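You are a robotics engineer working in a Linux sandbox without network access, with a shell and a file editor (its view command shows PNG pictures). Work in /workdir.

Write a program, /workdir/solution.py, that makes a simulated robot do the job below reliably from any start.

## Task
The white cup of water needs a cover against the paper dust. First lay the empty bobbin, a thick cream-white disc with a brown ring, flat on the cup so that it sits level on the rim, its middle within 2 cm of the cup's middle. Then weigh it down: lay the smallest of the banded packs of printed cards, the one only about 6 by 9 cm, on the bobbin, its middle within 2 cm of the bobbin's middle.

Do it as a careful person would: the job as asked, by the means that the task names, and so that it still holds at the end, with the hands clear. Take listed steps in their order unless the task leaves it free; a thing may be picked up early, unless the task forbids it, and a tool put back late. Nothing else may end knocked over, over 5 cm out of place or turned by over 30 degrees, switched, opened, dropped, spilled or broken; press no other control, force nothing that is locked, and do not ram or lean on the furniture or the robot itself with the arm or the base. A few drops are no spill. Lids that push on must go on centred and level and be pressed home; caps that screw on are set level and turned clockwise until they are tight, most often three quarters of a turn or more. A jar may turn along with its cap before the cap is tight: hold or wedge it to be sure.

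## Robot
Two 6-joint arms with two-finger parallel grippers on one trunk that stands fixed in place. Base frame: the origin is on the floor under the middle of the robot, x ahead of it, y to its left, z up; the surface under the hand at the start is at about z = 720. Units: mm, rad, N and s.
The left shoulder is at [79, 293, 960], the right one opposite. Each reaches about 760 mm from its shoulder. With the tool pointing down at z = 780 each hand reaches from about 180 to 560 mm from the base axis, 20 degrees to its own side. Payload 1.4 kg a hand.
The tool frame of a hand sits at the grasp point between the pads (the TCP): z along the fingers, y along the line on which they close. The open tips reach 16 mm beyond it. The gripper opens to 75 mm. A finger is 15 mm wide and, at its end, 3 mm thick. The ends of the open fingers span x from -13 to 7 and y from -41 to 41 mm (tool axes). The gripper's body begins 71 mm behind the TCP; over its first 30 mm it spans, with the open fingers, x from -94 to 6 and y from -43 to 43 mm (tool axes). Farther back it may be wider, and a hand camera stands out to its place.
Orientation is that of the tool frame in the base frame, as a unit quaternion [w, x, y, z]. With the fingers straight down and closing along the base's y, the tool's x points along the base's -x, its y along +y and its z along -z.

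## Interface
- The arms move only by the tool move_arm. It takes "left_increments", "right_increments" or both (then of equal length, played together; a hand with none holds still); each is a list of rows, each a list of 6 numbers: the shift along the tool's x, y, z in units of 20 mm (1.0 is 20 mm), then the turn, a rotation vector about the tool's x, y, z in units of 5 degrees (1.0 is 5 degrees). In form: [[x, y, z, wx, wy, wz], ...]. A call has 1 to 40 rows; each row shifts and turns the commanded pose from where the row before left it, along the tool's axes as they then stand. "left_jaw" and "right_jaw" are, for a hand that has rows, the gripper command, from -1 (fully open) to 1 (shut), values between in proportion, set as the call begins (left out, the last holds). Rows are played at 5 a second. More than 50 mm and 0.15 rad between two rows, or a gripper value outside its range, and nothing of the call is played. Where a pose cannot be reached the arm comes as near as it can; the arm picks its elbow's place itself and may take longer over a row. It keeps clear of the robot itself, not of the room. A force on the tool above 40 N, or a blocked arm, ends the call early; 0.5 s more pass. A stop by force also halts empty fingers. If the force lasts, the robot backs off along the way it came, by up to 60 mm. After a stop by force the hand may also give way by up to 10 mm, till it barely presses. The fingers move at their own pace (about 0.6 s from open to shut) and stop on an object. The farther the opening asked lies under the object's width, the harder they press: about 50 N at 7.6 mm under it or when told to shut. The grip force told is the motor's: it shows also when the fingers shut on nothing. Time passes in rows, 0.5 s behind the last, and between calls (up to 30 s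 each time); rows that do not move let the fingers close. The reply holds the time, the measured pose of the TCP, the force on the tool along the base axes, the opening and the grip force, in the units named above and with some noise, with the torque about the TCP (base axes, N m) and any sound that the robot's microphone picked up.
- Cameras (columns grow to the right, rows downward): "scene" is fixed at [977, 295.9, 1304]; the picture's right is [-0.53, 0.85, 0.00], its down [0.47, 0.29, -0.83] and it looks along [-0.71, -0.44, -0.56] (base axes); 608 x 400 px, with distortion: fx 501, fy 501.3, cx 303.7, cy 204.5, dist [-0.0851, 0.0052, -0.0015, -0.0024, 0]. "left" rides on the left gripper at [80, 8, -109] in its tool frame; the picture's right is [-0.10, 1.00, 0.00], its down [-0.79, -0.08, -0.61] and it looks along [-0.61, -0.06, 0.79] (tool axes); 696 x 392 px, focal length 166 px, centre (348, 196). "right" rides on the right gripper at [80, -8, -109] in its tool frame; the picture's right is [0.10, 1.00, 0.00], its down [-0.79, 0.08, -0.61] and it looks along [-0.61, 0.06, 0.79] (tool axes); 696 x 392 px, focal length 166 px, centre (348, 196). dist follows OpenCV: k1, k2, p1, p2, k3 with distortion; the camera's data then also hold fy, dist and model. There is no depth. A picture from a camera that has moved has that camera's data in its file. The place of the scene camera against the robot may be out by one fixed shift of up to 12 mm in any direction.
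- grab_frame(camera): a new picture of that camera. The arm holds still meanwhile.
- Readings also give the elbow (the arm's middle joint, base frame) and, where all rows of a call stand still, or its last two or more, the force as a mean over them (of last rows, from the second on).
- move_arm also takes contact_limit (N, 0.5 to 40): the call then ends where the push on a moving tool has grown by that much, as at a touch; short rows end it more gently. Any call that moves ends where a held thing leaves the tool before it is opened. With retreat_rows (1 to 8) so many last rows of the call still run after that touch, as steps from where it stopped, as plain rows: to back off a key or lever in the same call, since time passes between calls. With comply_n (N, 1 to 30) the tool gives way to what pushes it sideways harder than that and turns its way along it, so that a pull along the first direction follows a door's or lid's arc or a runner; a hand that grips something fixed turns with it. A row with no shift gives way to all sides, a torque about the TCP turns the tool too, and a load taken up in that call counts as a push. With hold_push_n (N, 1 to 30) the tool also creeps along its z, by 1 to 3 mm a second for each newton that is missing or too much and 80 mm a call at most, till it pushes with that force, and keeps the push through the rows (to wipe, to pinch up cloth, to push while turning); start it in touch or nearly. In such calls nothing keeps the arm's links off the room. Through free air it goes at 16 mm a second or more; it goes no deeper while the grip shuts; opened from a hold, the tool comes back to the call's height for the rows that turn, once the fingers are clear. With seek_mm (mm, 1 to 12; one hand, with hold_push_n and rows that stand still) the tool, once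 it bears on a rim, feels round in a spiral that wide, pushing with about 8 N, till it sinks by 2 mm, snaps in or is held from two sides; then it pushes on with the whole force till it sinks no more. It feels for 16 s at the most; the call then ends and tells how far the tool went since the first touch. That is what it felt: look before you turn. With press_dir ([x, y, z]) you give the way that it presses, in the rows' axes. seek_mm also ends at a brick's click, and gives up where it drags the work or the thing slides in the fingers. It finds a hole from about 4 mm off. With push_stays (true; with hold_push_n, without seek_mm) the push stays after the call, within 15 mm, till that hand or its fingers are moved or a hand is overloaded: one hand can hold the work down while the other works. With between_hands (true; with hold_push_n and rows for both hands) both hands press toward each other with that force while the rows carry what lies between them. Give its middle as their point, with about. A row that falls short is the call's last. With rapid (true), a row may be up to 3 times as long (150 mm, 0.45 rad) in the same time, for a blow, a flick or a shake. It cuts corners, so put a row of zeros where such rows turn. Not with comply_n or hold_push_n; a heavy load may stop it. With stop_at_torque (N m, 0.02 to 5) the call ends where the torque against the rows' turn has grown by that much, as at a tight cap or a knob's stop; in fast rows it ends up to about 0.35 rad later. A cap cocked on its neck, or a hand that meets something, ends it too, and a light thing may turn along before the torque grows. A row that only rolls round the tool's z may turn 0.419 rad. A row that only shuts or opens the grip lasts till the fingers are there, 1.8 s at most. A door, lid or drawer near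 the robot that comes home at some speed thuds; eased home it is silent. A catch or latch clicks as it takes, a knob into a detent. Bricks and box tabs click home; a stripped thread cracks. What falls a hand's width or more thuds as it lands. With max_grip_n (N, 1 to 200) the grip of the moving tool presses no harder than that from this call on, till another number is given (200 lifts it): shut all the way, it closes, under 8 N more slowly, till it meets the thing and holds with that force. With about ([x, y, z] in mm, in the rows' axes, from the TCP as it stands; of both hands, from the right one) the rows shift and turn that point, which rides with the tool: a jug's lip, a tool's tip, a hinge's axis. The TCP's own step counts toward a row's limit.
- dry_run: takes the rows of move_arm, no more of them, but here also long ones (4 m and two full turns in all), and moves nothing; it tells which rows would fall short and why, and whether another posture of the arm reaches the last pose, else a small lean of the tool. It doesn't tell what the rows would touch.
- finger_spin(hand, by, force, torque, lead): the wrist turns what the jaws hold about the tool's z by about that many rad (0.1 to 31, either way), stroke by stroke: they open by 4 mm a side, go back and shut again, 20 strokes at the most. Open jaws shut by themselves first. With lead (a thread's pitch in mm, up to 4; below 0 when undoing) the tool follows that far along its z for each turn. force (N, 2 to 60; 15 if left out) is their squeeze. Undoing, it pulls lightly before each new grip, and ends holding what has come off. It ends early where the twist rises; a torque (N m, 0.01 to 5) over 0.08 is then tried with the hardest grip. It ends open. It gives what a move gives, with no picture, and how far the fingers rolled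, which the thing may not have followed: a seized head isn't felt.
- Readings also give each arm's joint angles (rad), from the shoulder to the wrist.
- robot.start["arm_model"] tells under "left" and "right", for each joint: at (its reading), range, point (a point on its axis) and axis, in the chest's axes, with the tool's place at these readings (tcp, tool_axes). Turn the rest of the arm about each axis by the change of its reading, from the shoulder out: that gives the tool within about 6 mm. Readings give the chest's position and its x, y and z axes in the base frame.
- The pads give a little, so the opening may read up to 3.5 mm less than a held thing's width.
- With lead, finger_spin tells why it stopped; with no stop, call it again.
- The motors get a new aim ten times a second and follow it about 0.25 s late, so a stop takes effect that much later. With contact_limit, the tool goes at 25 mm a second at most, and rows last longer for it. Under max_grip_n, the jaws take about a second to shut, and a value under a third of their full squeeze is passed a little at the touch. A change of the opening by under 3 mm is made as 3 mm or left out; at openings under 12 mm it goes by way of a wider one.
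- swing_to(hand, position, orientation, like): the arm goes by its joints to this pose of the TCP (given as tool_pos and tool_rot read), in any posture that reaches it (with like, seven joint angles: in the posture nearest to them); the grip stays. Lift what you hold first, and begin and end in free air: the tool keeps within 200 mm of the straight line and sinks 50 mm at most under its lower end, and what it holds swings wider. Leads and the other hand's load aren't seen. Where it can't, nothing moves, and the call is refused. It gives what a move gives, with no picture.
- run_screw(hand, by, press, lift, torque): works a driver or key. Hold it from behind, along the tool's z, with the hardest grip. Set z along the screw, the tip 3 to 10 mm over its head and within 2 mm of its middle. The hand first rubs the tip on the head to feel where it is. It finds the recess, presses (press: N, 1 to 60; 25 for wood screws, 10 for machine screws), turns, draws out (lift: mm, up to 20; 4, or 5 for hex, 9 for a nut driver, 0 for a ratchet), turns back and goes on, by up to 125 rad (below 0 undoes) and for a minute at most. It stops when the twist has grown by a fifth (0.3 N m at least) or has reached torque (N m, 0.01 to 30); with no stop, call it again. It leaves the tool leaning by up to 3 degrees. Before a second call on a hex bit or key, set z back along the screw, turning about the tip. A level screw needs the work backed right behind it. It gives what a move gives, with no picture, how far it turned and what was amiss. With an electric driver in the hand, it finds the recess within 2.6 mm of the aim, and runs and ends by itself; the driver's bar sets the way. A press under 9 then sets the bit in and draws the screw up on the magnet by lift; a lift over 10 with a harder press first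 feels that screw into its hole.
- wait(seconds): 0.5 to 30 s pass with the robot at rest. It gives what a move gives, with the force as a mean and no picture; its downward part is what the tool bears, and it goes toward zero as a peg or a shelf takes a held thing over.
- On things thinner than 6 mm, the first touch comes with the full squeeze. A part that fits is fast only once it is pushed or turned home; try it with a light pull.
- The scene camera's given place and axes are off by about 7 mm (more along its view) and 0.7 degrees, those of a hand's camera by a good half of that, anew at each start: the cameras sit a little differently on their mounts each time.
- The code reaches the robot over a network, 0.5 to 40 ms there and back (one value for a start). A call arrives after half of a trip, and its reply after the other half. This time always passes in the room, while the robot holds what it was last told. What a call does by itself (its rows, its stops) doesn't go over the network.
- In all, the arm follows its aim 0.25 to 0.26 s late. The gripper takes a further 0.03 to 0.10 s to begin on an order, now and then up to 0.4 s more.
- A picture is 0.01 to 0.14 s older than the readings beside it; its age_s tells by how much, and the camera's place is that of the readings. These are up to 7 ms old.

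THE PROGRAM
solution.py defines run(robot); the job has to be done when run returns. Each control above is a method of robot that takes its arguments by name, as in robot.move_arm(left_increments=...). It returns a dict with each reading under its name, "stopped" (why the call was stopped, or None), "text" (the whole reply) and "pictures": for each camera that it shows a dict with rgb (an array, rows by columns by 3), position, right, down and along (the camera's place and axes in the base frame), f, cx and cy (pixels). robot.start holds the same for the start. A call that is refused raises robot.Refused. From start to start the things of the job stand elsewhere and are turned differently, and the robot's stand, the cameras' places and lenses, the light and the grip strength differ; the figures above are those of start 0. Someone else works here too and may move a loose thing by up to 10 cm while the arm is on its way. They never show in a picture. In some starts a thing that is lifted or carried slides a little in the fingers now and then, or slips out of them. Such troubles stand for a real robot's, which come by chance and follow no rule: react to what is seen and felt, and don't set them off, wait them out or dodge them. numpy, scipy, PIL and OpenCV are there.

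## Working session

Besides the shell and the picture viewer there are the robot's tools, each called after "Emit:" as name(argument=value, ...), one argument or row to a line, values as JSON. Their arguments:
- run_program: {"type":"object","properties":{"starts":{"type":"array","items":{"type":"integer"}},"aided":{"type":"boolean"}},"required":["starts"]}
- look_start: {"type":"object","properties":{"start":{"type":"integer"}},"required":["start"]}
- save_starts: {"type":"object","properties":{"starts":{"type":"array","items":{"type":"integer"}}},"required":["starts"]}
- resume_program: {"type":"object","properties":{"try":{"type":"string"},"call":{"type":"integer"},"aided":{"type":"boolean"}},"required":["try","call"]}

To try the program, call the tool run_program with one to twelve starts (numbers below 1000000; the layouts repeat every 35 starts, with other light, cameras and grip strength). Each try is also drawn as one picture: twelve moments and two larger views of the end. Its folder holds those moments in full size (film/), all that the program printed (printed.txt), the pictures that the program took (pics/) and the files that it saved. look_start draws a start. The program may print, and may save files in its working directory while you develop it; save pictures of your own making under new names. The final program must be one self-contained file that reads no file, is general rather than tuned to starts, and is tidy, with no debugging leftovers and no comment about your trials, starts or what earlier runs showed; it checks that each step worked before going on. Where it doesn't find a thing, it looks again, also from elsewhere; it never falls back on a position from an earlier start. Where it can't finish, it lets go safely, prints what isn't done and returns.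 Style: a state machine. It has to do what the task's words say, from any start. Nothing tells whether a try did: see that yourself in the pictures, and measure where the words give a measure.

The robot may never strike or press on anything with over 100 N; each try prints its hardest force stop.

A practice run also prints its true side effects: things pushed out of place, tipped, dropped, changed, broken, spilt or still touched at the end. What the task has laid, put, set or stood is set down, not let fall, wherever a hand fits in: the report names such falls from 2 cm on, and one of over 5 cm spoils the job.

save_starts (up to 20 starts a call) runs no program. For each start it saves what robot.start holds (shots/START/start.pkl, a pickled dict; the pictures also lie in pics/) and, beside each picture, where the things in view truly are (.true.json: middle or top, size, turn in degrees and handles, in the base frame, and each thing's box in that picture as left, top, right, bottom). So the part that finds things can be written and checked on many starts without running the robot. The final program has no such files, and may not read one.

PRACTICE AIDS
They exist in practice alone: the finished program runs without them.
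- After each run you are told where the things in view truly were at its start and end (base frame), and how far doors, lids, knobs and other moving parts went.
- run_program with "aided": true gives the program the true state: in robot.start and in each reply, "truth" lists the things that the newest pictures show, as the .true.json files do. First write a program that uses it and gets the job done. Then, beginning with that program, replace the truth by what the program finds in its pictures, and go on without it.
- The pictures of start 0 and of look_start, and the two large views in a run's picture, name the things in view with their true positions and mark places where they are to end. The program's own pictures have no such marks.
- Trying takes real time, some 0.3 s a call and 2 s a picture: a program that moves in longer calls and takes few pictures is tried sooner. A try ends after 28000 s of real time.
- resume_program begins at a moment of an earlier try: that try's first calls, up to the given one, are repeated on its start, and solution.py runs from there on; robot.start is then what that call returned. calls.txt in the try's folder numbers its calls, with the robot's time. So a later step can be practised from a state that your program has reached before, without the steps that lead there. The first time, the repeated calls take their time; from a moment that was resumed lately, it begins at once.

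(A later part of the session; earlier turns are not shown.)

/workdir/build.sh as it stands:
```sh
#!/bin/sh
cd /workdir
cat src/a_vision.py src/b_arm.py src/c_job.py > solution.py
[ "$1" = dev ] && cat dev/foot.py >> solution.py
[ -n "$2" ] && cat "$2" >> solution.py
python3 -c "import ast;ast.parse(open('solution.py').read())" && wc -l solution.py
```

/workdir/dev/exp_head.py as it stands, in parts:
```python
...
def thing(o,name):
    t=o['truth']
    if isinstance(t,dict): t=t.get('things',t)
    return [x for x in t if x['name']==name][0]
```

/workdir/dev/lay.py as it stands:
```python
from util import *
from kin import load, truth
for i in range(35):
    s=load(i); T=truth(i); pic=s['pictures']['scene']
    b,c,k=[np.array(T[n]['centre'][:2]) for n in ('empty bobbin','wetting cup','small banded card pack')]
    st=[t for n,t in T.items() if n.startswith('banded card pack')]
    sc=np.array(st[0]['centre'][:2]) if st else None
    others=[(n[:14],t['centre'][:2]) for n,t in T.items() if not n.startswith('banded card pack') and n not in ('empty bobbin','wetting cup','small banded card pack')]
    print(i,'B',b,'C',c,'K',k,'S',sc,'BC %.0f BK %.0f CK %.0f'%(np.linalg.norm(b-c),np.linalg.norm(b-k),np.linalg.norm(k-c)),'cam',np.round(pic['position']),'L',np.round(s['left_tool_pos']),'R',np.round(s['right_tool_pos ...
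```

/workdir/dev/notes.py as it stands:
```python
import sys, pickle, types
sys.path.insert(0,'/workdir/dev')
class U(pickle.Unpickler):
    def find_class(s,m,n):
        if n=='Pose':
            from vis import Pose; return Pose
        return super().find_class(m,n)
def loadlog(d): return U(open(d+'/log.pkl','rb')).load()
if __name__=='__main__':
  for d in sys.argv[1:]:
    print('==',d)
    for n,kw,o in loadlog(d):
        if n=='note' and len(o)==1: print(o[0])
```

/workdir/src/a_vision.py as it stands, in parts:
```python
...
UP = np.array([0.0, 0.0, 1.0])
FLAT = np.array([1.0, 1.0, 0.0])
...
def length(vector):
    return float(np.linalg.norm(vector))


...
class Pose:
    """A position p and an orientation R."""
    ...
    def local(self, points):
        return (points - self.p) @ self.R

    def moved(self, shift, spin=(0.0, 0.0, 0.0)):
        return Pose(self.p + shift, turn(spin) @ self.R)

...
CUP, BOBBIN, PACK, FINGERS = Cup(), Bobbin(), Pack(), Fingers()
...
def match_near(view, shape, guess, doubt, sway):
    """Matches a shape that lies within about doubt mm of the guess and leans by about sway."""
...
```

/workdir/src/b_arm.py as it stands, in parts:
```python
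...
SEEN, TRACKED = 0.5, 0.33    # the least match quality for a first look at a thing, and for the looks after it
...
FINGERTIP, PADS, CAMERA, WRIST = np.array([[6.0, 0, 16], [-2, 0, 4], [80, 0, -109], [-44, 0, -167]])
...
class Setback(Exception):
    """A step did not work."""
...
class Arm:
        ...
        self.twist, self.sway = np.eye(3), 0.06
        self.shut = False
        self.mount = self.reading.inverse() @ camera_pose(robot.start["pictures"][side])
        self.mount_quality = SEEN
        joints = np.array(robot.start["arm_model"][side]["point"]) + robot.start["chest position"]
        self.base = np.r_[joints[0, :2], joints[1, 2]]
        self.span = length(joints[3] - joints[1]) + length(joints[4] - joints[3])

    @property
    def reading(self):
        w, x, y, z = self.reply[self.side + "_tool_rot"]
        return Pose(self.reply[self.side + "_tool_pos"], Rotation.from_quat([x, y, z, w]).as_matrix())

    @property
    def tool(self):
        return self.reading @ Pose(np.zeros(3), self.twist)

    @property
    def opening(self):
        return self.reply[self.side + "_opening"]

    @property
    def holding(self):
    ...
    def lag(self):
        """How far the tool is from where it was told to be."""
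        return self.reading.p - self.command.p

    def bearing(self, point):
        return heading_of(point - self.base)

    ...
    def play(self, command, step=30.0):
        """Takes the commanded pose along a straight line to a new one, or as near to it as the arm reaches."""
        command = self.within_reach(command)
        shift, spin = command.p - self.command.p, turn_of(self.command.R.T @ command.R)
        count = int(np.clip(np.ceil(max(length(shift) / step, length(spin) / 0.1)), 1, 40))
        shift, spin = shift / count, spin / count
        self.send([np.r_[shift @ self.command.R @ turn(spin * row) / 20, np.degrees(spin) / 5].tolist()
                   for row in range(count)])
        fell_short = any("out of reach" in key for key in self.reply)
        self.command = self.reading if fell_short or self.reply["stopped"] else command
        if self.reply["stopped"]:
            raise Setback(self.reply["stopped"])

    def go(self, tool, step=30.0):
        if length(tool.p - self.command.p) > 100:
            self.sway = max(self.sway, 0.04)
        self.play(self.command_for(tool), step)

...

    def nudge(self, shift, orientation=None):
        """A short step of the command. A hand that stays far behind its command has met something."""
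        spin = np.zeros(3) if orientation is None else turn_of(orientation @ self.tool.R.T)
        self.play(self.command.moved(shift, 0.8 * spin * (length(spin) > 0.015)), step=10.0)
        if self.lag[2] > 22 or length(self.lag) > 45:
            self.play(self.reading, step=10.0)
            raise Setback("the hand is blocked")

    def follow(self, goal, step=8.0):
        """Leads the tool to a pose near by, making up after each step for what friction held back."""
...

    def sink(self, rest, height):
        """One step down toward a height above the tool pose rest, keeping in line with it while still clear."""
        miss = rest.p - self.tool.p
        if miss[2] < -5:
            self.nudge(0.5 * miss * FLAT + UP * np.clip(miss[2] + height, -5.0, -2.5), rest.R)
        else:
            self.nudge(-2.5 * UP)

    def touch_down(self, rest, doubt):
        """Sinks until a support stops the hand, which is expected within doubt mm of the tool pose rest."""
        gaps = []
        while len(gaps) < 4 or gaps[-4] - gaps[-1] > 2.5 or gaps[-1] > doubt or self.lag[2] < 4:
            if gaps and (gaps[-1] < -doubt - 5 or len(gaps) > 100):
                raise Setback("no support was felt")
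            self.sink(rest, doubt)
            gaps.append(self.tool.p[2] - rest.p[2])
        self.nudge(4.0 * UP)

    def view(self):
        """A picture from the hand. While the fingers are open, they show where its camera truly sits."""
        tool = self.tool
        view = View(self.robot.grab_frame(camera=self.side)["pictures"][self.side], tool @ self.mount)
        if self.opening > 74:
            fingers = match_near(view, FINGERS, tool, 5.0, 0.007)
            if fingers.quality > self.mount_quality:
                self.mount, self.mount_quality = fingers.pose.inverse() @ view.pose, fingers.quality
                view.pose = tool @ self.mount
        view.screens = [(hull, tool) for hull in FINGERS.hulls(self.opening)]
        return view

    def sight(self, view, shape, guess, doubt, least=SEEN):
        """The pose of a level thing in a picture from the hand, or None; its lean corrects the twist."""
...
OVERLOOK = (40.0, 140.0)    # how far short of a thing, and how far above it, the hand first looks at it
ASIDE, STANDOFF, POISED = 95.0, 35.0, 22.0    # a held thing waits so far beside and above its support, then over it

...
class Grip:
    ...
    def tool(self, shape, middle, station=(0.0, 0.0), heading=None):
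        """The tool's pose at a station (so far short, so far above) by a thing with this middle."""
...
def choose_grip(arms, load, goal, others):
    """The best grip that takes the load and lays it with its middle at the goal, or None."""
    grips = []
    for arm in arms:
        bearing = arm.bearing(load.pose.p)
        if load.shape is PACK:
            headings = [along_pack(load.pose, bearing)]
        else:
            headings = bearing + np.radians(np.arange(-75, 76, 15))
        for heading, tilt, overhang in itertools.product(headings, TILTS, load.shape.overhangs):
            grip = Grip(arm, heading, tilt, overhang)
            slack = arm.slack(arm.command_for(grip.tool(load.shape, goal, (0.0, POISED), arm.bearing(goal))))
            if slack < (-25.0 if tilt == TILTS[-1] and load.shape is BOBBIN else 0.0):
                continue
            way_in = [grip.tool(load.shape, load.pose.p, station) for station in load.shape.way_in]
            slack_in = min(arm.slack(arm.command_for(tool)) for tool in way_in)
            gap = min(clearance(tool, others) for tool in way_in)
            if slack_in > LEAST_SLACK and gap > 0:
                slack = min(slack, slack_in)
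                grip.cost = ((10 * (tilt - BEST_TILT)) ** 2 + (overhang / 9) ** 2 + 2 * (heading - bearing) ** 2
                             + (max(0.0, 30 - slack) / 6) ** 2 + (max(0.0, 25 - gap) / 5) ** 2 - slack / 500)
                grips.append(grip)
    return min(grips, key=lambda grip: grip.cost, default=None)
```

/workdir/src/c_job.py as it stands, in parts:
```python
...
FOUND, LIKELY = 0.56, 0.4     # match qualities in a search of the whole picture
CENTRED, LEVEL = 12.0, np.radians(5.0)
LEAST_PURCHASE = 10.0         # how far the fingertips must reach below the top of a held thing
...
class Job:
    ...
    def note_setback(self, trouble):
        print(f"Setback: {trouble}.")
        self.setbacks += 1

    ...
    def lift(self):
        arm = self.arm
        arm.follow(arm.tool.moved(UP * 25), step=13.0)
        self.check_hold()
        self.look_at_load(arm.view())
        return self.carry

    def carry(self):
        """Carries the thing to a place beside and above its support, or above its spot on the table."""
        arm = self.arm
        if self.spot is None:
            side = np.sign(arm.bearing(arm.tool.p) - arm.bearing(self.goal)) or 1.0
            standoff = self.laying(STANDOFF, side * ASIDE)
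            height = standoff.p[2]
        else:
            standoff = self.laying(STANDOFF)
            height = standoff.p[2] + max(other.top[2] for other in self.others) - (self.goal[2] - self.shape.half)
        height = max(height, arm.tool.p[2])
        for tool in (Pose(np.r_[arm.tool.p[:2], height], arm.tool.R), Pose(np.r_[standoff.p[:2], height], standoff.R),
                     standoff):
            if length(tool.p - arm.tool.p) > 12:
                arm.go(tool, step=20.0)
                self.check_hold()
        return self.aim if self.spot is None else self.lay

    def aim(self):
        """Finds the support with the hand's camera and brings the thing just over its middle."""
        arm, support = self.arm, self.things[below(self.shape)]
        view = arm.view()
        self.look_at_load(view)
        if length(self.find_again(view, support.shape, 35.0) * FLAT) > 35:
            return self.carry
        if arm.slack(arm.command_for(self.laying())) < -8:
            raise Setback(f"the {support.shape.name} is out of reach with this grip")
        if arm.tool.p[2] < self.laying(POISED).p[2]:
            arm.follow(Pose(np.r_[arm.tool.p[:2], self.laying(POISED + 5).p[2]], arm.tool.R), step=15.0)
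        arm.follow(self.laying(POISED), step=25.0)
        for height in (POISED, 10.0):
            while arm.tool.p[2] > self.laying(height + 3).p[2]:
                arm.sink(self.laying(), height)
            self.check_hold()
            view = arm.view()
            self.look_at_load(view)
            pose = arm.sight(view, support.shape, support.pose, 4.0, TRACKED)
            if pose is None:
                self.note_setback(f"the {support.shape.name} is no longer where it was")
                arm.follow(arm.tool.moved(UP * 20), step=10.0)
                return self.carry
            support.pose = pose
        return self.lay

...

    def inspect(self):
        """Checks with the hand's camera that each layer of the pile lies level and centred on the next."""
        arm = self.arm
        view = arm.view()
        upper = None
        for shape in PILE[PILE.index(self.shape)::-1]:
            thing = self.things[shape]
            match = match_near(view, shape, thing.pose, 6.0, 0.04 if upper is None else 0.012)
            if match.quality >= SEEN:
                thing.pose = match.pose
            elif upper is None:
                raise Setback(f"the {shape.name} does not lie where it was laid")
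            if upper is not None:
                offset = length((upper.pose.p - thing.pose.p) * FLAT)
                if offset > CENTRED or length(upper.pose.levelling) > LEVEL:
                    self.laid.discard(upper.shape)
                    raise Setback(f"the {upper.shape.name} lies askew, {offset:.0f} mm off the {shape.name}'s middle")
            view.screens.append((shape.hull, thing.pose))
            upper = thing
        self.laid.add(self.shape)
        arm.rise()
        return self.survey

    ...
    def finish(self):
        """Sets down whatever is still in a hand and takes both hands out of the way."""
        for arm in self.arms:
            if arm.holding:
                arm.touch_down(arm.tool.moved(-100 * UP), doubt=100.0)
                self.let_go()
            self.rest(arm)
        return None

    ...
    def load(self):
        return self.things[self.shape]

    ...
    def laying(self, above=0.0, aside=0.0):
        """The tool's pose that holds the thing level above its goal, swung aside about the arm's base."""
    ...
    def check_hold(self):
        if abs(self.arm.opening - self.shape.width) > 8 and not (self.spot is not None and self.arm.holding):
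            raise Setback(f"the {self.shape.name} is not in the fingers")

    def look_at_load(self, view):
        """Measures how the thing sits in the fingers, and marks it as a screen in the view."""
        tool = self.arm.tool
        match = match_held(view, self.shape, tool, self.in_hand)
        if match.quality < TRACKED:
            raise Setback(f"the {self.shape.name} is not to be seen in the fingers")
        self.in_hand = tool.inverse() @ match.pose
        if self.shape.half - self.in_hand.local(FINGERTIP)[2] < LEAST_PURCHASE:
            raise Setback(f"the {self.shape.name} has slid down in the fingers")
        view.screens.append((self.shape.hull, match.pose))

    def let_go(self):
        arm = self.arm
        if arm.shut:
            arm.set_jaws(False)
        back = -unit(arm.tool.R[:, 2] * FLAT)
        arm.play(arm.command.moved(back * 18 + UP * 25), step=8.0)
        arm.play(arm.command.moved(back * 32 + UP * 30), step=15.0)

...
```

View /workdir/view/m.png

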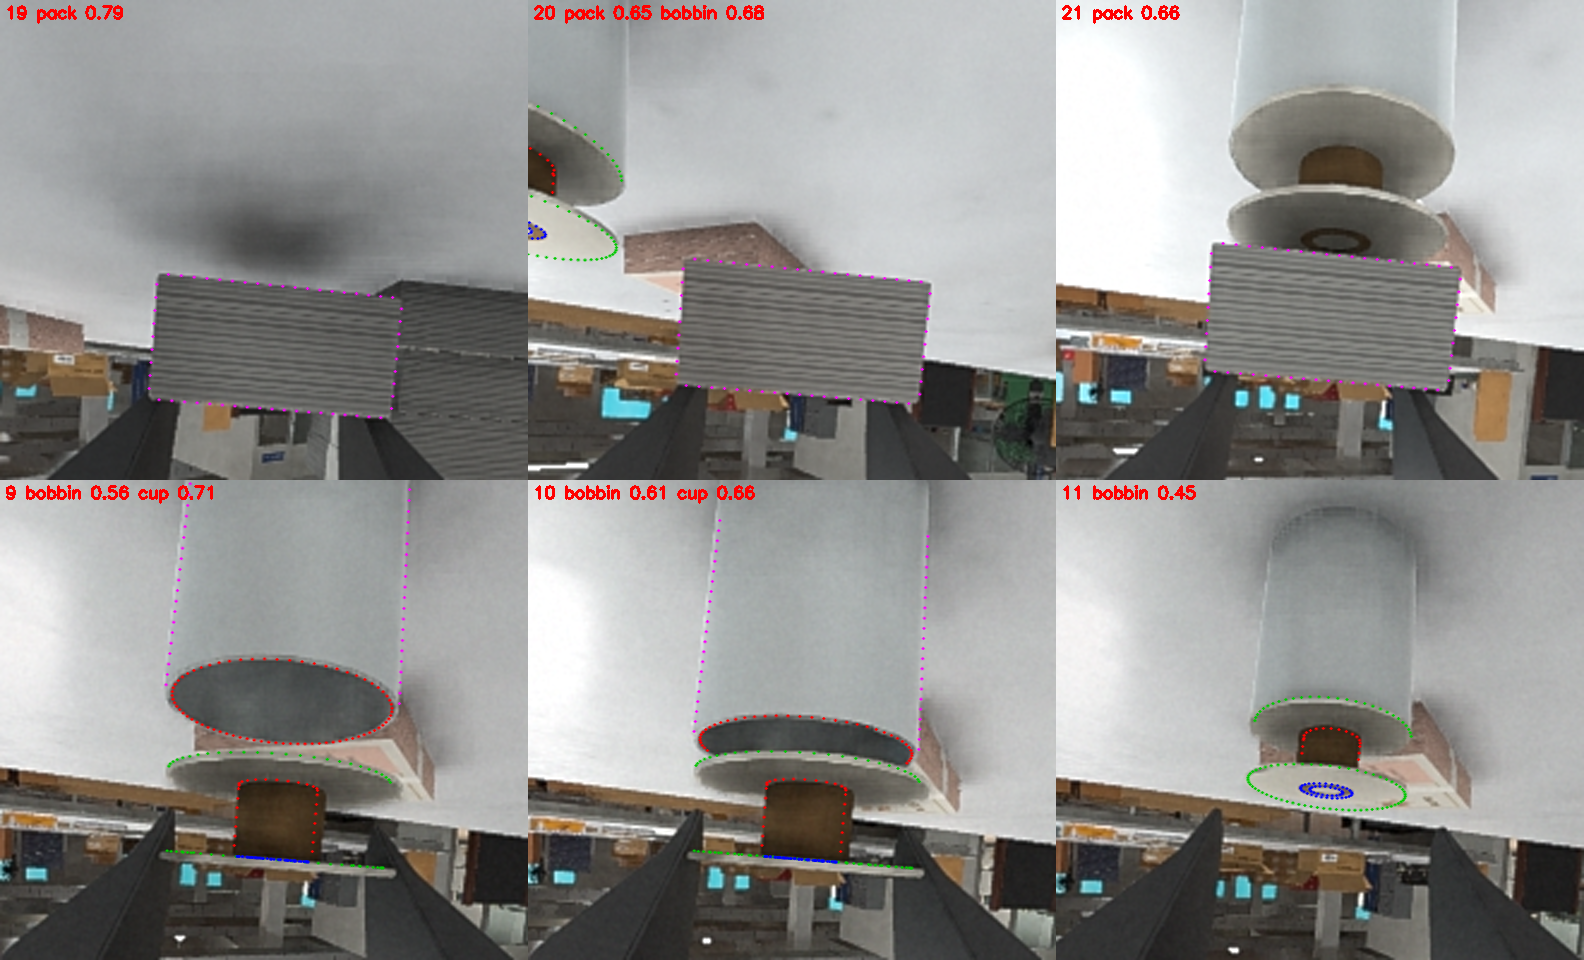

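```bash
cd /workdir && python3 - <<'E'
p='src/b_arm.py'; s=open(p).read()
a=s.index('    def sink(self'); b=s.index('    def view(self')
s=s[:a]+'''    def sink(self, rest, height):
        """One step down toward a height above the tool pose rest, keeping in line with it while still clear.

        Friction in the wrist makes any turn of the tool move it too, so near the end it is not turned.
        """
        miss = rest.p - self.tool.p
        gap = -miss[2]
        down = np.clip(0.5 * (gap - height), 2.5, 10.0)
        self.nudge(0.5 * miss * FLAT * (gap > 3) - down * UP, rest.R if gap > 22 else None)

    def touch_down(self, rest, above, below):
        """Sinks until a support stops the hand, at most so far above or below the tool pose rest."""
        gaps = [self.tool.p[2] - rest.p[2]]
        while gaps[-1] > -below:
            if len(gaps) > 3 and gaps[-4] - gaps[-1] < 2.5 and gaps[-1] < above and self.lag[2] > 4:
                self.nudge(4.0 * UP)
                return
            if len(gaps) > 100:
                raise Setback("the hand does not come down")
            self.sink(rest, above)
            gaps.append(self.tool.p[2] - rest.p[2])

'''+s[b:]
s=s.replace('''        count = int(np.clip(np.ceil(max(length(shift) / step''','''        if length(shift) > 60:
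            self.sway = max(self.sway, 0.04)
        count = int(np.clip(np.ceil(max(length(shift) / step''')
s=s.replace('''        if length(tool.p - self.command.p) > 100:
            self.sway = max(self.sway, 0.04)
''','')
s=s.replace('''    def nudge(self, shift, orientation=None):''','''    def nudge(self, shift, orientation=None, step=10.0):''')
s=s.replace('''(length(spin) > 0.015)), step=10.0)''','''(length(spin) > 0.015)), step)''')
s=s.replace("ASIDE, STANDOFF, POISED = 95.0, 35.0, 22.0","ASIDE, STANDOFF, POISED = 95.0, 55.0, 42.0")
s=s.replace("grip.tool(load.shape, goal, (0.0, POISED), arm.bearing(goal))","grip.tool(load.shape, goal, (0.0, 20.0), arm.bearing(goal))")
open(p,'w').write(s)

p='src/c_job.py'; s=open(p).read()
s=s.replace('''        self.look_at_load(arm.view())
        return self.carry
''','''        self.look_at_load(arm.view())
        if self.shape.half - self.in_hand.local(FINGERTIP)[2] < LEAST_PURCHASE:
            raise Setback(f"the {self.shape.name} has slid down in the fingers")
        return self.carry
''')
s=s.replace('''        if self.shape.half - self.in_hand.local(FINGERTIP)[2] < LEAST_PURCHASE:
            raise Setback(f"the {self.shape.name} has slid down in the fingers")
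        view.screens''','''        view.screens''')
s=s.replace("height = max(height, arm.tool.p[2])","height = max(height, arm.command.p[2])")
s=s.replace('''        for tool in (Pose(np.r_[arm.tool.p[:2], height], arm.tool.R), Pose(np.r_[standoff.p[:2], height], standoff.R),
                     standoff):
            if length(tool.p - arm.tool.p) > 12:
                arm.go(tool, step=20.0)
                self.check_hold()
''','''        for tool in (arm.aim.moved(UP * (height - arm.aim.p[2])), standoff.moved(UP * (height - standoff.p[2])), standoff):
            if length(tool.p - arm.aim.p) > 12:
                arm.go(tool, step=20.0)
                self.check_hold()
''')
a=s.index('        if arm.tool.p[2] < self.laying(POISED).p[2]:'); b=s.index('    def inspect(self')
s=s[:a]+'''        shortfall = self.laying(POISED).p[2] - arm.tool.p[2]
        if shortfall > 4:
            arm.follow(arm.tool.moved(UP * shortfall), step=25.0)
        poised = self.laying(POISED)
        arm.nudge((poised.p - arm.tool.p) * FLAT, poised.R, step=18.0)
        for height, doubt in ((POISED + 10, 15.0), (22.0, 6.0), (10.0, 4.0)):
            while arm.tool.p[2] > self.laying(height + 3).p[2]:
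                arm.sink(self.laying(), height)
            self.check_hold()
            view = arm.view()
            self.look_at_load(view)
            pose = arm.sight(view, support.shape, support.pose, doubt, TRACKED)
            if pose is None:
                self.note_setback(f"the {support.shape.name} is no longer where it was")
                arm.follow(arm.tool.moved(UP * 20), step=20.0)
                return self.carry
            support.pose = pose
        return self.lay

    def lay(self):
        """Sets the thing down, lets go and draws the hand back."""
        arm = self.arm
        lean = length((arm.tool @ self.in_hand).levelling)
        rest = self.laying(BOBBIN.radius * np.sin(lean))
        if self.spot is None:
            arm.touch_down(rest, above=8.0, below=1.5)
        else:
            arm.touch_down(rest, above=25.0, below=25.0)
        self.check_hold()
        self.load.pose = arm.tool @ self.in_hand
        self.let_go()
        return self.inspect if self.spot is None else self.survey

'''+s[b:]
s=s.replace('''            match = match_near(view, shape, thing.pose, 6.0, 0.04 if upper is None else 0.012)
            if match.quality >= SEEN:
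''','''            match = match_near(view, shape, thing.pose, 12.0, 0.04 if upper is None else 0.012)
            if match.quality >= LIKELY:
''')
s=s.replace("CENTRED, LEVEL = 12.0, np.radians(5.0)","CENTRED, LEVEL = 15.0, np.radians(6.0)")
s=s.replace("arm.touch_down(arm.tool.moved(-100 * UP), doubt=100.0)","arm.touch_down(arm.tool.moved(-100 * UP), above=100.0, below=100.0)")
open(p,'w').write(s)

p='src/b_arm.py'; s=open(p).read()
s=s.replace('''    @property
    def opening(self):''','''    @property
    def aim(self):
        """The pose that the tool was last told to take."""
        return self.command @ Pose(np.zeros(3), self.twist)

    @property
    def opening(self):''')
open(p,'w').write(s)
E
./build.sh dev; python3 dev/lay.py | cut -c1-150
```

```text
1236 solution.py
0 B [ 433. -117.] C [641. -90.] K [508. 122.] S [501. 294.] BC 210 BK 250 CK 250 cam [ 977.  296. 1304.] L [361. 164. 954.] R [ 255. -473.  963.]
1 B [ 412. -187.] C [ 607. -159.] K [428.  20.] S [442. 168.] BC 197 BK 208 CK 253 cam [ 826.  344. 1301.] L [270.  32. 993.] R [ 317. -235.  957.]
2 B [415. -43.] C [621. -57.] K [511. 194.] S [451. 351.] BC 206 BK 256 CK 274 cam [ 893. -363. 1281.] L [342. 198. 942.] R [322. -94. 969.]
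3 B [ 294. -184.] C [ 666. -229.] K [488. -39.] S [451. 119.] BC 375 BK 242 CK 260 cam [  12. -638. 1393.] L [328.  56. 922.] R [ 315. -237. 1026.]
4 B [ 409. -101.] C [ 589. -206.] K [441.  13.] S [501. 169.] BC 208 BK 118 CK 264 cam [ 949.    9. 1375.] L [263.  70. 975.] R [ 325. -224.  978.]
5 B [471. -72.] C [715. -75.] K [589. 108.] S [501. 280.] BC 244 BK 215 CK 222 cam [ 942.  281. 1431.] L [353. 179. 920.] R [ 307. -130.  984.]
6 B [ 392. -147.] C [ 572. -185.] K [530.  55.] S [416. 218.] BC 184 BK 245 CK 244 cam [ 854. -119. 1462.] L [330.  64. 921.] R [ 307. -249.  947.]
7 B [390.  24.] C [560.  54.] K [481. 184.] S [451. 352.] BC 173 BK 184 CK 152 cam [ 938.  -94. 1262.] L [315. 241. 994.] R [268. -55. 990.]
8 B [436. -76.] C [ 652. -215.] K [586.  59.] S [546. 218.] BC 257 BK 202 CK 282 cam [ 849.  167. 1498.] L [322.  83. 920.] R [ 317. -234.  995.]
9 B [ 433. -231.] C [ 626. -167.] K [564. -17.] S [551. 157.] BC 203 BK 251 CK 162 cam [ 711. -530. 1395.] L [322.  77. 941.] R [ 322. -300.  984.]
10 B [ 306. -110.] C [419. -80.] K [367.  54.] S [367. 218.] BC 117 BK 175 CK 144 cam [ 670.   25. 1435.] L [266.  52. 983.] R [ 299. -148.  989.]
11 B [ 391. -207.] C [ 513. -199.] K [505. -63.] S [451. 105.] BC 122 BK 184 CK 136 cam [ 899.   -0. 1279.] L [270.  35. 962.] R [ 374. -352.  925.]
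12 B [ 357. -261.] C [ 633. -274.] K [501. -22.] S [501. 142.] BC 276 BK 279 CK 284 cam [ 948. -313. 1420.] L [271.  24. 948.] R [ 278. -282.  967.]
13 B [448. -85.] C [695. -79.] K [541. 161.] S [551. 321.] BC 247 BK 263 CK 285 cam [1128.   30. 1272.] L [298. 153. 986.] R [ 300. -142. 1000.]
14 B [ 346. -117.] C [ 581. -116.] K [415.  78.] S [451. 235.] BC 235 BK 207 CK 255 cam [ 935.   98. 1364.] L [370. 142. 921.] R [ 297. -149.  981.]
15 B [ 483. -149.] C [ 733. -125.] K [568.  55.] S [614. 218.] BC 251 BK 221 CK 244 cam [ 779.  374. 1436.] L [322.  76. 920.] R [ 368. -206.  945.]
16 B [ 361. -286.] C [ 590. -328.] K [546. -75.] S [501.  90.] BC 233 BK 281 CK 257 cam [1283. -151. 1555.] L [273. -21. 921.] R [ 271. -360.  944.]
17 B [408.   5.] C [610. 146.] K [479. 276.] S [501. 444.] BC 246 BK 280 CK 185 cam [ 938. -244. 1492.] L [380. 328. 943.] R [ 299. -402.  962.]
18 B [ 454. -152.] C [ 614. -272.] K [599. -18.] S [551. 147.] BC 200 BK 197 CK 254 cam [ 988. -424. 1302.] L [263.  68. 983.] R [ 321. -295.  967.]
19 B [ 388. -128.] C [ 615. -103.] K [457. 115.] S [451. 281.] BC 228 BK 253 CK 269 cam [1028. -146. 1239.] L [261.  74. 972.] R [ 336. -206.  919.]
20 B [ 459. -129.] C [610. -95.] K [547. 130.] S [551. 292.] BC 155 BK 274 CK 234 cam [ 864.  258. 1412.] L [309. 130. 984.] R [ 358. -164.  947.]
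21 B [ 526. -242.] C [ 627. -124.] K [568.   1.] S [614. 168.] BC 155 BK 247 CK 138 cam [ 825.   98. 1458.] L [321.  89. 949.] R [ 324. -223. 1002.]
22 B [ 385. -166.] C [ 532. -252.] K [430.  -8.] S [501. 161.] BC 170 BK 164 CK 264 cam [ 893.  151. 1312.] L [272.  19. 921.] R [ 290. -268. 1004.]
23 B [ 464. -151.] C [ 667. -145.] K [548.   9.] S [593. 168.] BC 203 BK 181 CK 195 cam [ 966.   76. 1405.] L [324.  75. 942.] R [ 290. -165.  984.]
24 B [ 413. -191.] C [ 567. -190.] K [508.  76.] S [501. 240.] BC 154 BK 283 CK 272 cam [ 886. -317. 1378.] L [322.  97. 971.] R [ 352. -246.  962.]
25 B [ 362. -249.] C [438. -98.] K [396.  20.] S [410. 168.] BC 169 BK 271 CK 125 cam [ 908.  -32. 1228.] L [324.  75. 921.] R [ 317. -234.  965.]
26 B [ 456. -317.] C [ 606. -366.] K [ 475. -123.] S [551.  36.] BC 158 BK 195 CK 276 cam [1045. -324. 1312.] L [271. -38. 922.] R [ 266. -290.  953.]
27 B [440. 130.] C [610. 160.] K [547. 300.] S [501. 458.] BC 173 BK 201 CK 154 cam [1246.  439. 1476.] L [312. 243. 948.] R [272. -33. 955.]
28 B [ 296. -110.] C [ 415. -103.] K [364.  62.] S [357. 218.] BC 119 BK 185 CK 173 cam [ 737.  -83. 1387.] L [324.  74. 921.] R [ 344. -192.  960.]
29 B [ 479. -228.] C [ 610. -241.] K [542. -13.] S [551. 160.] BC 132 BK 224 CK 238 cam [ 974. -456. 1247.] L [326.  68. 921.] R [ 300. -256.  977.]
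30 B [ 509. -138.] C [ 678. -147.] K [649.  98.] S [604. 268.] BC 169 BK 274 CK 247 cam [1064.  210. 1306.] L [ 252.  107. 1013.] R [ 386. -173.  920.
31 B [347. -45.] C [560.  86.] K [448. 213.] S [451. 384.] BC 250 BK 277 CK 169 cam [1244.    2. 1529.] L [288. 169. 998.] R [324. -77. 956.]
32 B [ 405. -183.] C [ 517. -144.] K [502.  99.] S [450. 268.] BC 119 BK 298 CK 243 cam [ 816.  174. 1388.] L [ 261.   76. 1011.] R [ 332. -214.  973.
33 B [ 337. -125.] C [ 517. -130.] K [413. 135.] S [451. 296.] BC 180 BK 271 CK 285 cam [1222.  319. 1449.] L [326.  77. 920.] R [ 281. -176. 1010.]
34 B [362. -88.] C [621. -65.] K [514. -27.] S [501. 133.] BC 260 BK 164 CK 114 cam [1273. -138. 1500.] L [311. 120. 954.] R [ 356. -170.  943.]
```

```bash
cd /workdir && sed -i 's/arm\.aim\b/arm.target/g' src/c_job.py && sed -i 's/def aim(self):\n        """The pose/X/' src/b_arm.py && python3 - <<'E'
p='src/b_arm.py'; s=open(p).read()
s=s.replace('def aim(self):\n        """The pose that','def target(self):\n        """The pose that'); open(p,'w').write(s)
E
grep -n "aim\b" src/*.py | cut -c1-140; ./build.sh dev
```

```text
src/c_job.py:180:        return self.aim if self.spot is None else self.lay
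src/c_job.py:182:    def aim(self):
1236 solution.py
```

Emit:
run_program(
  starts=[34,25,4,21,11,28,17,27,31,2,13,15],
  aided=true,
)

```text
start 34: the program ran to its end; ended at 188 s after 139 calls; force stops 0; side effects: none; picture: runs/011_start34/film.png
truly, at the start (base frame, mm): empty bobbin middle [362.0, -88.0, 733.0], turned 22.0 degrees; wetting cup middle [621.0, -65.0, 758.0], turned 91.0 degrees; small banded card pack middle [514.0, -27.0, 735.0], turned -138.0 degrees; banded card pack middle [501.0, 133.0, 825.0], turned -142.0 degrees; banded card pack middle [500.0, 133.0, 795.0], turned -141.0 degrees; banded card pack middle [499.0, 137.0, 765.0], turned -140.0 degrees; banded card pack middle [498.0, 132.0, 735.0], turned -139.0 degrees
truly, at the end (base frame, mm): empty bobbin middle [628.0, -70.0, 808.0], turned 8.0 degrees; wetting cup middle [621.0, -65.0, 758.0], turned 91.0 degrees; small banded card pack middle [630.0, -69.0, 836.0], turned -158.0 degrees; small upright carton middle [580.0, 680.0, 820.0], turned -110.0 degrees; banded card pack middle [501.0, 133.0, 825.0], turned -142.0 degrees; banded card pack middle [500.0, 133.0, 795.0], turned -141.0 degrees; banded card pack middle [499.0, 137.0, 765.0], turned -140.0 degrees
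Setback: stopped in row 4 (right hand): the held thing left the tool; the commanded pose is now the measured one.
Done.

start 25: the program ran to its end; ended at 137 s after 137 calls; force stops 0; side effects: none; picture: runs/011_start25/film.png
truly, at the start (base frame, mm): empty bobbin middle [362.0, -249.0, 733.0], turned -151.0 degrees; wetting cup middle [438.0, -98.0, 758.0], turned 92.0 degrees; small banded card pack middle [396.0, 20.0, 735.0], turned -138.0 degrees; banded card pack middle [410.0, 168.0, 825.0], turned -142.0 degrees; banded card pack middle [409.0, 168.0, 795.0], turned -141.0 degrees; banded card pack middle [408.0, 172.0, 765.0], turned -140.0 degrees; banded card pack middle [407.0, 167.0, 735.0], turned -139.0 degrees
truly, at the end (base frame, mm): empty bobbin middle [435.0, -100.0, 808.0], turned -83.0 degrees; wetting cup middle [438.0, -98.0, 758.0], turned 92.0 degrees; small banded card pack middle [433.0, -102.0, 836.0], turned -151.0 degrees; small upright carton middle [530.0, 630.0, 820.0], turned -110.0 degrees; banded card pack middle [414.0, 179.0, 825.0], turned -138.0 degrees; banded card pack middle [409.0, 168.0, 795.0], turned -141.0 degrees; banded card pack middle [408.0, 173.0, 765.0], turned -140.0 degrees; banded card pack middle [407.0, 167.0, 735.0], turned -139.0 degrees; low sample box middle [420.0, 750.0, 740.0], turned -63.0 degrees
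Setback: the bobbin is no longer where it was.
Setback: the hand is blocked.
Done.

start 4: the program ran to its end; ended at 105 s after 104 calls; force stops 0; side effects: none; picture: runs/011_start4/film.png
truly, at the start (base frame, mm): empty bobbin middle [409.0, -101.0, 733.0], turned 96.0 degrees; wetting cup middle [589.0, -206.0, 758.0], turned -130.0 degrees; small banded card pack middle [441.0, 13.0, 735.0], turned -138.0 degrees; banded card pack middle [501.0, 169.0, 825.0], turned -142.0 degrees; banded card pack middle [500.0, 169.0, 795.0], turned -141.0 degrees; banded card pack middle [499.0, 173.0, 765.0], turned -140.0 degrees; banded card pack middle [498.0, 168.0, 735.0], turned -139.0 degrees
truly, at the end (base frame, mm): empty bobbin middle [589.0, -207.0, 808.0], turned 79.0 degrees; wetting cup middle [589.0, -206.0, 758.0], turned -130.0 degrees; small banded card pack middle [590.0, -207.0, 836.0], turned -173.0 degrees; banded card pack middle [501.0, 169.0, 825.0], turned -142.0 degrees; small upright carton middle [580.0, 680.0, 820.0], turned -110.0 degrees; banded card pack middle [500.0, 169.0, 795.0], turned -141.0 degrees; banded card pack middle [499.0, 173.0, 765.0], turned -140.0 degrees; banded card pack middle [498.0, 168.0, 735.0], turned -139.0 degrees
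Done.

start 21: the program ran to its end; ended at 103 s after 104 calls; force stops 0; side effects: none; picture: runs/011_start21/film.png
truly, at the start (base frame, mm): empty bobbin middle [526.0, -242.0, 733.0], turned -106.0 degrees; wetting cup middle [627.0, -124.0, 758.0], turned 140.0 degrees; small banded card pack middle [568.0, 1.0, 735.0], turned -138.0 degrees; banded card pack middle [614.0, 168.0, 825.0], turned -142.0 degrees; banded card pack middle [613.0, 168.0, 795.0], turned -141.0 degrees; banded card pack middle [612.0, 172.0, 765.0], turned -140.0 degrees; banded card pack middle [611.0, 167.0, 735.0], turned -139.0 degrees
truly, at the end (base frame, mm): empty bobbin middle [620.0, -127.0, 808.0], turned -96.0 degrees; wetting cup middle [627.0, -124.0, 758.0], turned 140.0 degrees; small banded card pack middle [625.0, -125.0, 836.0], turned -163.0 degrees; small upright carton middle [530.0, 630.0, 820.0], turned -110.0 degrees; low sample box middle [420.0, 750.0, 740.0], turned -63.0 degrees; banded card pack middle [614.0, 168.0, 825.0], turned -142.0 degrees
Done.

start 11: the program ran to its end; ended at 100 s after 102 calls; force stops 0; side effects: none; picture: runs/011_start11/film.png
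truly, at the start (base frame, mm): empty bobbin middle [391.0, -207.0, 733.0], turned 37.0 degrees; wetting cup middle [513.0, -199.0, 758.0], turned -103.0 degrees; small banded card pack middle [505.0, -63.0, 735.0], turned -138.0 degrees; banded card pack middle [451.0, 105.0, 825.0], turned -142.0 degrees; banded card pack middle [450.0, 105.0, 795.0], turned -141.0 degrees; banded card pack middle [449.0, 109.0, 765.0], turned -140.0 degrees; banded card pack middle [448.0, 104.0, 735.0], turned -139.0 degrees
truly, at the end (base frame, mm): empty bobbin middle [511.0, -201.0, 808.0], turned 34.0 degrees; wetting cup middle [513.0, -199.0, 758.0], turned -103.0 degrees; small banded card pack middle [508.0, -200.0, 836.0], turned -170.0 degrees; small upright carton middle [530.0, 680.0, 820.0], turned -110.0 degrees; banded card pack middle [451.0, 105.0, 825.0], turned -142.0 degrees; banded card pack middle [450.0, 105.0, 795.0], turned -141.0 degrees; banded card pack middle [449.0, 109.0, 765.0], turned -140.0 degrees
Done.

start 28: the program ran to its end; ended at 166 s after 156 calls; force stops 0; side effects: none; picture: runs/011_start28/film.png
truly, at the start (base frame, mm): empty bobbin middle [296.0, -110.0, 733.0], turned -90.0 degrees; wetting cup middle [415.0, -103.0, 758.0], turned -33.0 degrees; small banded card pack middle [364.0, 62.0, 735.0], turned -138.0 degrees; banded card pack middle [357.0, 218.0, 825.0], turned -142.0 degrees; banded card pack middle [356.0, 218.0, 795.0], turned -141.0 degrees; banded card pack middle [355.0, 222.0, 765.0], turned -140.0 degrees; banded card pack middle [354.0, 217.0, 735.0], turned -139.0 degrees
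truly, at the end (base frame, mm): empty bobbin middle [412.0, -100.0, 808.0], turned -63.0 degrees; wetting cup middle [415.0, -103.0, 758.0], turned -33.0 degrees; small banded card pack middle [411.0, -101.0, 836.0], turned -147.0 degrees; banded card pack middle [357.0, 218.0, 825.0], turned -142.0 degrees; banded card pack middle [356.0, 218.0, 795.0], turned -141.0 degrees; banded card pack middle [355.0, 222.0, 765.0], turned -140.0 degrees; banded card pack middle [354.0, 217.0, 735.0], turned -139.0 degrees
Setback: stopped in row 6 (right hand): the held thing left the tool; the commanded pose is now the measured one.
Setback: stopped in row 4 (right hand): the held thing left the tool; the commanded pose is now the measured one.
Done.

start 17: the program ran to its end; ended at 116 s after 115 calls; force stops 0; side effects: none; picture: runs/011_start17/film.png
truly, at the start (base frame, mm): empty bobbin middle [408.0, 5.0, 733.0], turned 41.0 degrees; wetting cup middle [610.0, 146.0, 758.0], turned -90.0 degrees; small banded card pack middle [479.0, 276.0, 735.0], turned -138.0 degrees; banded card pack middle [501.0, 444.0, 825.0], turned -142.0 degrees; banded card pack middle [500.0, 444.0, 795.0], turned -141.0 degrees; banded card pack middle [499.0, 448.0, 765.0], turned -140.0 degrees; banded card pack middle [498.0, 443.0, 735.0], turned -139.0 degrees
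truly, at the end (base frame, mm): empty bobbin middle [605.0, 148.0, 808.0], turned 57.0 degrees; wetting cup middle [610.0, 146.0, 758.0], turned -90.0 degrees; small banded card pack middle [603.0, 148.0, 836.0], turned 163.0 degrees; banded card pack middle [501.0, 444.0, 825.0], turned -142.0 degrees; banded card pack middle [500.0, 444.0, 795.0], turned -141.0 degrees; banded card pack middle [499.0, 448.0, 765.0], turned -140.0 degrees; banded card pack middle [498.0, 443.0, 735.0], turned -139.0 degrees; small upright carton middle [580.0, 730.0, 820.0], turned -110.0 degrees
Setback: the bobbin is no longer where it was.
Done.

start 27: the program ran to its end; ended at 101 s after 100 calls; force stops 0; side effects: none; picture: runs/011_start27/film.png
truly, at the start (base frame, mm): empty bobbin middle [440.0, 130.0, 733.0], turned -90.0 degrees; wetting cup middle [610.0, 160.0, 758.0], turned -90.0 degrees; small banded card pack middle [547.0, 300.0, 735.0], turned -138.0 degrees; banded card pack middle [501.0, 458.0, 825.0], turned -142.0 degrees; banded card pack middle [500.0, 458.0, 795.0], turned -141.0 degrees; banded card pack middle [499.0, 462.0, 765.0], turned -140.0 degrees; banded card pack middle [498.0, 457.0, 735.0], turned -139.0 degrees
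truly, at the end (base frame, mm): empty bobbin middle [603.0, 162.0, 808.0], turned -83.0 degrees; wetting cup middle [610.0, 160.0, 758.0], turned -90.0 degrees; small banded card pack middle [601.0, 162.0, 836.0], turned 167.0 degrees; banded card pack middle [501.0, 458.0, 825.0], turned -142.0 degrees; banded card pack middle [500.0, 458.0, 795.0], turned -141.0 degrees; banded card pack middle [499.0, 462.0, 765.0], turned -140.0 degrees; banded card pack middle [498.0, 457.0, 735.0], turned -139.0 degrees; small upright carton middle [580.0, 730.0, 820.0], turned -110.0 degrees
Done.

start 31: the program ran to its end; ended at 123 s after 120 calls; force stops 0; side effects: none; picture: runs/011_start31/film.png
truly, at the start (base frame, mm): empty bobbin middle [347.0, -45.0, 733.0], turned -98.0 degrees; wetting cup middle [560.0, 86.0, 758.0], turned -90.0 degrees; small banded card pack middle [448.0, 213.0, 735.0], turned -138.0 degrees; banded card pack middle [451.0, 384.0, 825.0], turned -142.0 degrees; banded card pack middle [450.0, 384.0, 795.0], turned -141.0 degrees; banded card pack middle [449.0, 388.0, 765.0], turned -140.0 degrees; banded card pack middle [448.0, 383.0, 735.0], turned -139.0 degrees
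truly, at the end (base frame, mm): empty bobbin middle [557.0, 87.0, 808.0], turned -70.0 degrees; wetting cup middle [560.0, 86.0, 758.0], turned -90.0 degrees; small banded card pack middle [555.0, 87.0, 836.0], turned 159.0 degrees; banded card pack middle [451.0, 384.0, 825.0], turned -142.0 degrees; banded card pack middle [450.0, 384.0, 795.0], turned -141.0 degrees; banded card pack middle [449.0, 388.0, 765.0], turned -140.0 degrees; banded card pack middle [448.0, 383.0, 735.0], turned -139.0 degrees; small upright carton middle [530.0, 680.0, 820.0], turned -110.0 degrees
Setback: the pack is no longer where it was.
Done.

start 2: the program ran to its end; ended at 111 s after 113 calls; force stops 0; side effects: none; picture: runs/011_start2/film.png
truly, at the start (base frame, mm): empty bobbin middle [415.0, -43.0, 733.0], turned 105.0 degrees; wetting cup middle [621.0, -57.0, 758.0], turned -17.0 degrees; small banded card pack middle [511.0, 194.0, 735.0], turned -138.0 degrees; banded card pack middle [451.0, 351.0, 825.0], turned -142.0 degrees; banded card pack middle [450.0, 351.0, 795.0], turned -141.0 degrees; banded card pack middle [449.0, 355.0, 765.0], turned -140.0 degrees; banded card pack middle [448.0, 350.0, 735.0], turned -139.0 degrees
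truly, at the end (base frame, mm): empty bobbin middle [618.0, -60.0, 808.0], turned 95.0 degrees; wetting cup middle [621.0, -57.0, 758.0], turned -16.0 degrees; small banded card pack middle [623.0, -58.0, 836.0], turned -155.0 degrees; banded card pack middle [451.0, 351.0, 825.0], turned -142.0 degrees; banded card pack middle [450.0, 351.0, 795.0], turned -141.0 degrees; banded card pack middle [449.0, 355.0, 765.0], turned -140.0 degrees; banded card pack middle [448.0, 350.0, 735.0], turned -139.0 degrees; small upright carton middle [530.0, 680.0, 820.0], turned -110.0 degrees; low sample box middle [420.0, 800.0, 740.0], turned -63.0 degrees
Done.

start 13: the program ran to its end; ended at 122 s after 116 calls; force stops 0; side effects: none; picture: runs/011_start13/film.png
truly, at the start (base frame, mm): empty bobbin middle [448.0, -85.0, 733.0], turned 48.0 degrees; wetting cup middle [695.0, -79.0, 758.0], turned -101.0 degrees; small banded card pack middle [541.0, 161.0, 735.0], turned -138.0 degrees; banded card pack middle [551.0, 321.0, 825.0], turned -142.0 degrees; banded card pack middle [550.0, 321.0, 795.0], turned -141.0 degrees; banded card pack middle [549.0, 325.0, 765.0], turned -140.0 degrees; banded card pack middle [548.0, 320.0, 735.0], turned -139.0 degrees
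truly, at the end (base frame, mm): empty bobbin middle [700.0, -76.0, 808.0], turned 41.0 degrees; wetting cup middle [695.0, -79.0, 758.0], turned -101.0 degrees; small banded card pack middle [701.0, -77.0, 836.0], turned -164.0 degrees; banded card pack middle [551.0, 321.0, 825.0], turned -142.0 degrees; banded card pack middle [550.0, 321.0, 795.0], turned -141.0 degrees; banded card pack middle [549.0, 325.0, 765.0], turned -140.0 degrees; banded card pack middle [548.0, 320.0, 735.0], turned -139.0 degrees; small upright carton middle [630.0, 680.0, 820.0], turned -110.0 degrees
Setback: the bobbin is no longer where it was.
Done.

start 15: the program ran to its end; ended at 107 s after 105 calls; force stops 0; side effects: none; picture: runs/011_start15/film.png
truly, at the start (base frame, mm): empty bobbin middle [483.0, -149.0, 733.0], turned -103.0 degrees; wetting cup middle [733.0, -125.0, 758.0], turned 98.0 degrees; small banded card pack middle [568.0, 55.0, 735.0], turned -138.0 degrees; banded card pack middle [614.0, 218.0, 825.0], turned -142.0 degrees; banded card pack middle [613.0, 218.0, 795.0], turned -141.0 degrees; banded card pack middle [612.0, 222.0, 765.0], turned -140.0 degrees; banded card pack middle [611.0, 217.0, 735.0], turned -139.0 degrees
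truly, at the end (base frame, mm): empty bobbin middle [739.0, -126.0, 808.0], turned -109.0 degrees; wetting cup middle [733.0, -125.0, 758.0], turned 98.0 degrees; small banded card pack middle [736.0, -127.0, 836.0], turned -166.0 degrees; banded card pack middle [614.0, 218.0, 825.0], turned -142.0 degrees; small upright carton middle [630.0, 680.0, 820.0], turned -110.0 degrees; banded card pack middle [613.0, 218.0, 795.0], turned -141.0 degrees; banded card pack middle [612.0, 222.0, 765.0], turned -140.0 degrees
Done.
```

```bash
cd /workdir && python3 dev/notes.py runs/011_start25 | grep -vE "search" | sed -n 1,75p | cut -c1-170
```

```text
== runs/011_start25
# survey call 0
  -- picture 0 scene call 1 E[ 362 -249  733] t0 W[438 -98 758] t0 S[396  20 735] t0
# plan call 1
   grip bobbin right h43 t33.0 o0 cost 0.2 spot None twist [0. 0. 0.] mount q0.50
# approach call 1
  -- picture 1 right call 6 E[ 362 -249  733] t0 W[438 -98 758] t0 S[396  20 735] t0
     fit bobbin q0.87 [ 363.7 -245.2  736.3] d [  3.3 -14.4   3.3] lean [-1.5  0.7] doubt 35.0
   grip bobbin right h40 t33.0 o0 cost 0.2 spot None twist [ 0.5  1.5 -0.4] mount q0.84
# reach_in call 6
  -- picture 2 right call 8 E[ 362 -253  733] t0 W[438 -98 758] t0 S[396  20 735] t0
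     fit bobbin q0.80 [ 361.2 -251.1  736.3] d [-0.8 -1.9  0.6] lean [-0.3  0.2] doubt 12.0
   follow 3 miss [ 1.2 -0.4 -0.2] lag [ 2.  -0.   1.8] slack 335
  -- picture 3 right call 12 E[ 358 -317  733] t0 W[438 -98 758] t0 S[396  20 735] t0
     fit bobbin q0.07 [ 356.7 -245.4  744.5] d [-4.3  6.1  8.4] lean [-0.5  0.3] doubt 6.0
!! noted the bobbin is no longer where it was
# recover call 12
# survey call 16
  -- picture 4 scene call 17 E[ 358 -317  733] t0 W[438 -98 758] t0 S[396  20 735] t0
# plan call 17
   grip bobbin right h31 t33.0 o0 cost 0.4 spot None twist [ 0.7  1.8 -0.5] mount q0.93
# approach call 17
  -- picture 5 right call 20 E[ 358 -317  733] t0 W[438 -98 758] t0 S[396  20 735] t0
     fit bobbin q0.86 [ 357.4 -320.2  735.7] d [ -0.1 -23.3   2.7] lean [ 0.4 -0.3] doubt 35.0
   grip bobbin right h-34 t33.0 o0 cost 0.2 spot None twist [ 0.5  1.4 -0.4] mount q0.93
# reach_in call 20
  -- picture 6 right call 22 E[ 358 -317  733] t0 W[438 -98 758] t0 S[396  20 735] t0
     fit bobbin q0.81 [ 358.2 -313.1  734.3] d [ 0.2  6.  -1.5] lean [-2.1  0.3] doubt 12.0
   follow 3 miss [-0.2  0.5 -0. ] lag [2.5 0.2 2.7] slack 344
  -- picture 7 right call 26 E[ 358 -317  733] t0 W[438 -98 758] t0 S[396  20 735] t0
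     fit bobbin q0.76 [ 357.5 -317.4  735. ] d [-0.4 -1.5  0.3] lean [-0.2 -0.1] doubt 6.0
   follow 3 miss [0.3 0.9 0.1] lag [ 2.5 -0.1  2.5] slack 347
  -- picture 8 right call 30 E[ 358 -317  733] t0 W[438 -98 758] t0 S[396  20 735] t0
     fit bobbin q0.67 [ 357.2 -317.9  735.6] d [-0.3 -0.4  0.5] lean [-0.1 -0.2] doubt 6.0
   follow 3 miss [-1.9  0.6 -1.1] lag [ 2.2 -0.   2. ] slack 334
  -- picture 9 right call 34 E[ 359 -316  733] t0 W[438 -98 758] t0 S[396  20 735] t0
     fit bobbin q0.67 [ 357.7 -317.5  736.2] d [0.4 0.4 0.4] lean [0.1 0.2] doubt 6.0
   follow 3 miss [-1.9 -0.  -0.3] lag [ 2.4 -0.1  1.9] slack 323
  -- picture 10 right call 38 E[ 360 -317  733] t0 W[438 -98 758] t0 S[396  20 735] t0
     fit bobbin q0.66 [ 358.7 -318.1  736.1] d [ 1.1 -0.6  0. ] lean [0.  0.1] doubt 6.0
# grasp call 38
# lift call 39
   follow 2 miss [0.2 0.1 1.1] lag [-2.6 -0.5 -3.6] slack 318
  -- picture 11 right call 42 E[ 359 -317  757] t0 W[438 -98 758] t0 S[396  20 735] t0
     fit bobbin q0.64 [ 359.3 -318.1  759.9] d [ 0.8 -0.7  0.2] lean [-0.1 -0.2] held
     in hand [ 4.  -0.2  7.9] pitch 33.2 open 69.7 11.5
# carry call 42
# aim call 44
  -- picture 12 right call 45 E[ 468 -200  864] t1 W[438 -98 758] t0 S[396  20 735] t0
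     fit bobbin q0.55 [ 468.5 -198.1  868. ] d [-0.2 -0.2 -0.1] lean [0.3 0.4] held
     in hand [ 4.2 -0.3  7.9] pitch 33.1 open 69.5 9.6
     fit cup q0.86 [438.4 -99.7 762.2] d [3.7 5.7 1.9] lean [1.1 1.1] doubt 35.0
  -- picture 13 right call 47 E[ 437 -100  862] t0 W[438 -98 758] t0 S[396  20 735] t0
     fit bobbin q0.56 [435.1 -96.6 866.2] d [-0.6 -0.1  0.1] lean [-0.3 -1. ] held
     in hand [ 4.6 -0.2  7.5] pitch 33.4 open 69.5 10.3
     fit cup q0.82 [433.5 -94.9 764.5] d [-2.7  2.6 -0.2] lean [-0.8 -0.3] doubt 15.0
  -- picture 14 right call 53 E[436 -98 834] t0 W[438 -98 758] t0 S[396  20 735] t0
     fit bobbin q0.57 [434.1 -95.3 838.2] d [ 0. -0.  0.] lean [0.1 0.2] held
     in hand [ 4.6 -0.2  7.4] pitch 33.4 open 69.5 10.2
     fit cup q0.76 [433.7 -97.4 764.4] d [-0.4 -1.  -0.2] lean [-0.1  0.2] doubt 6.0
  -- picture 15 right call 56 E[435 -99 823] t0 W[438 -98 758] t0 S[396  20 735] t0
     fit bobbin q0.61 [433.2 -97.1 827.4] d [ 0.1  0.  -0. ] lean [ 0.3 -0.2] held
     in hand [ 4.5 -0.2  7.5] pitch 33.3 open 69.5 10.2
     fit cup q0.77 [433.5 -98.7 765.2] d [ 0.1 -1.2  0.8] lean [-0.1  0.3] doubt 4.0
# lay call 56
   lower (gap,lag,fz) 10.1/4.4/2 7.6/4.4/1 5.2/4.5/2 1.9/3.7/2 -0.1/4.2/3 -2.7/4.1/3
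   lower miss [-0.1 -0.7  2.7] slack 202
# inspect call 65
  -- picture 16 right call 66 E[ 435 -100  808] t0 W[438 -98 758] t0 S[396  20 735] t0
     fit bobbin q0.72 [435.3 -97.2 811.2] d [ 2.2  0.9 -2.2] lean [ 0.  -0.4] doubt 12.0
     fit cup q0.65 [431.8 -99.7 764.2] d [-1.3 -0.9 -0.9] lean [-0.2 -0. ] doubt 12.0
# survey call 67
  -- picture 17 scene call 68 E[ 435 -100  808] t0 W[438 -98 758] t0 S[396  20 735] t0
# plan call 68
   grip pack right h42 t33.0 o4 cost 1.1 spot None twist [ 1.7  1.8 -1.1] mount q0.96
```

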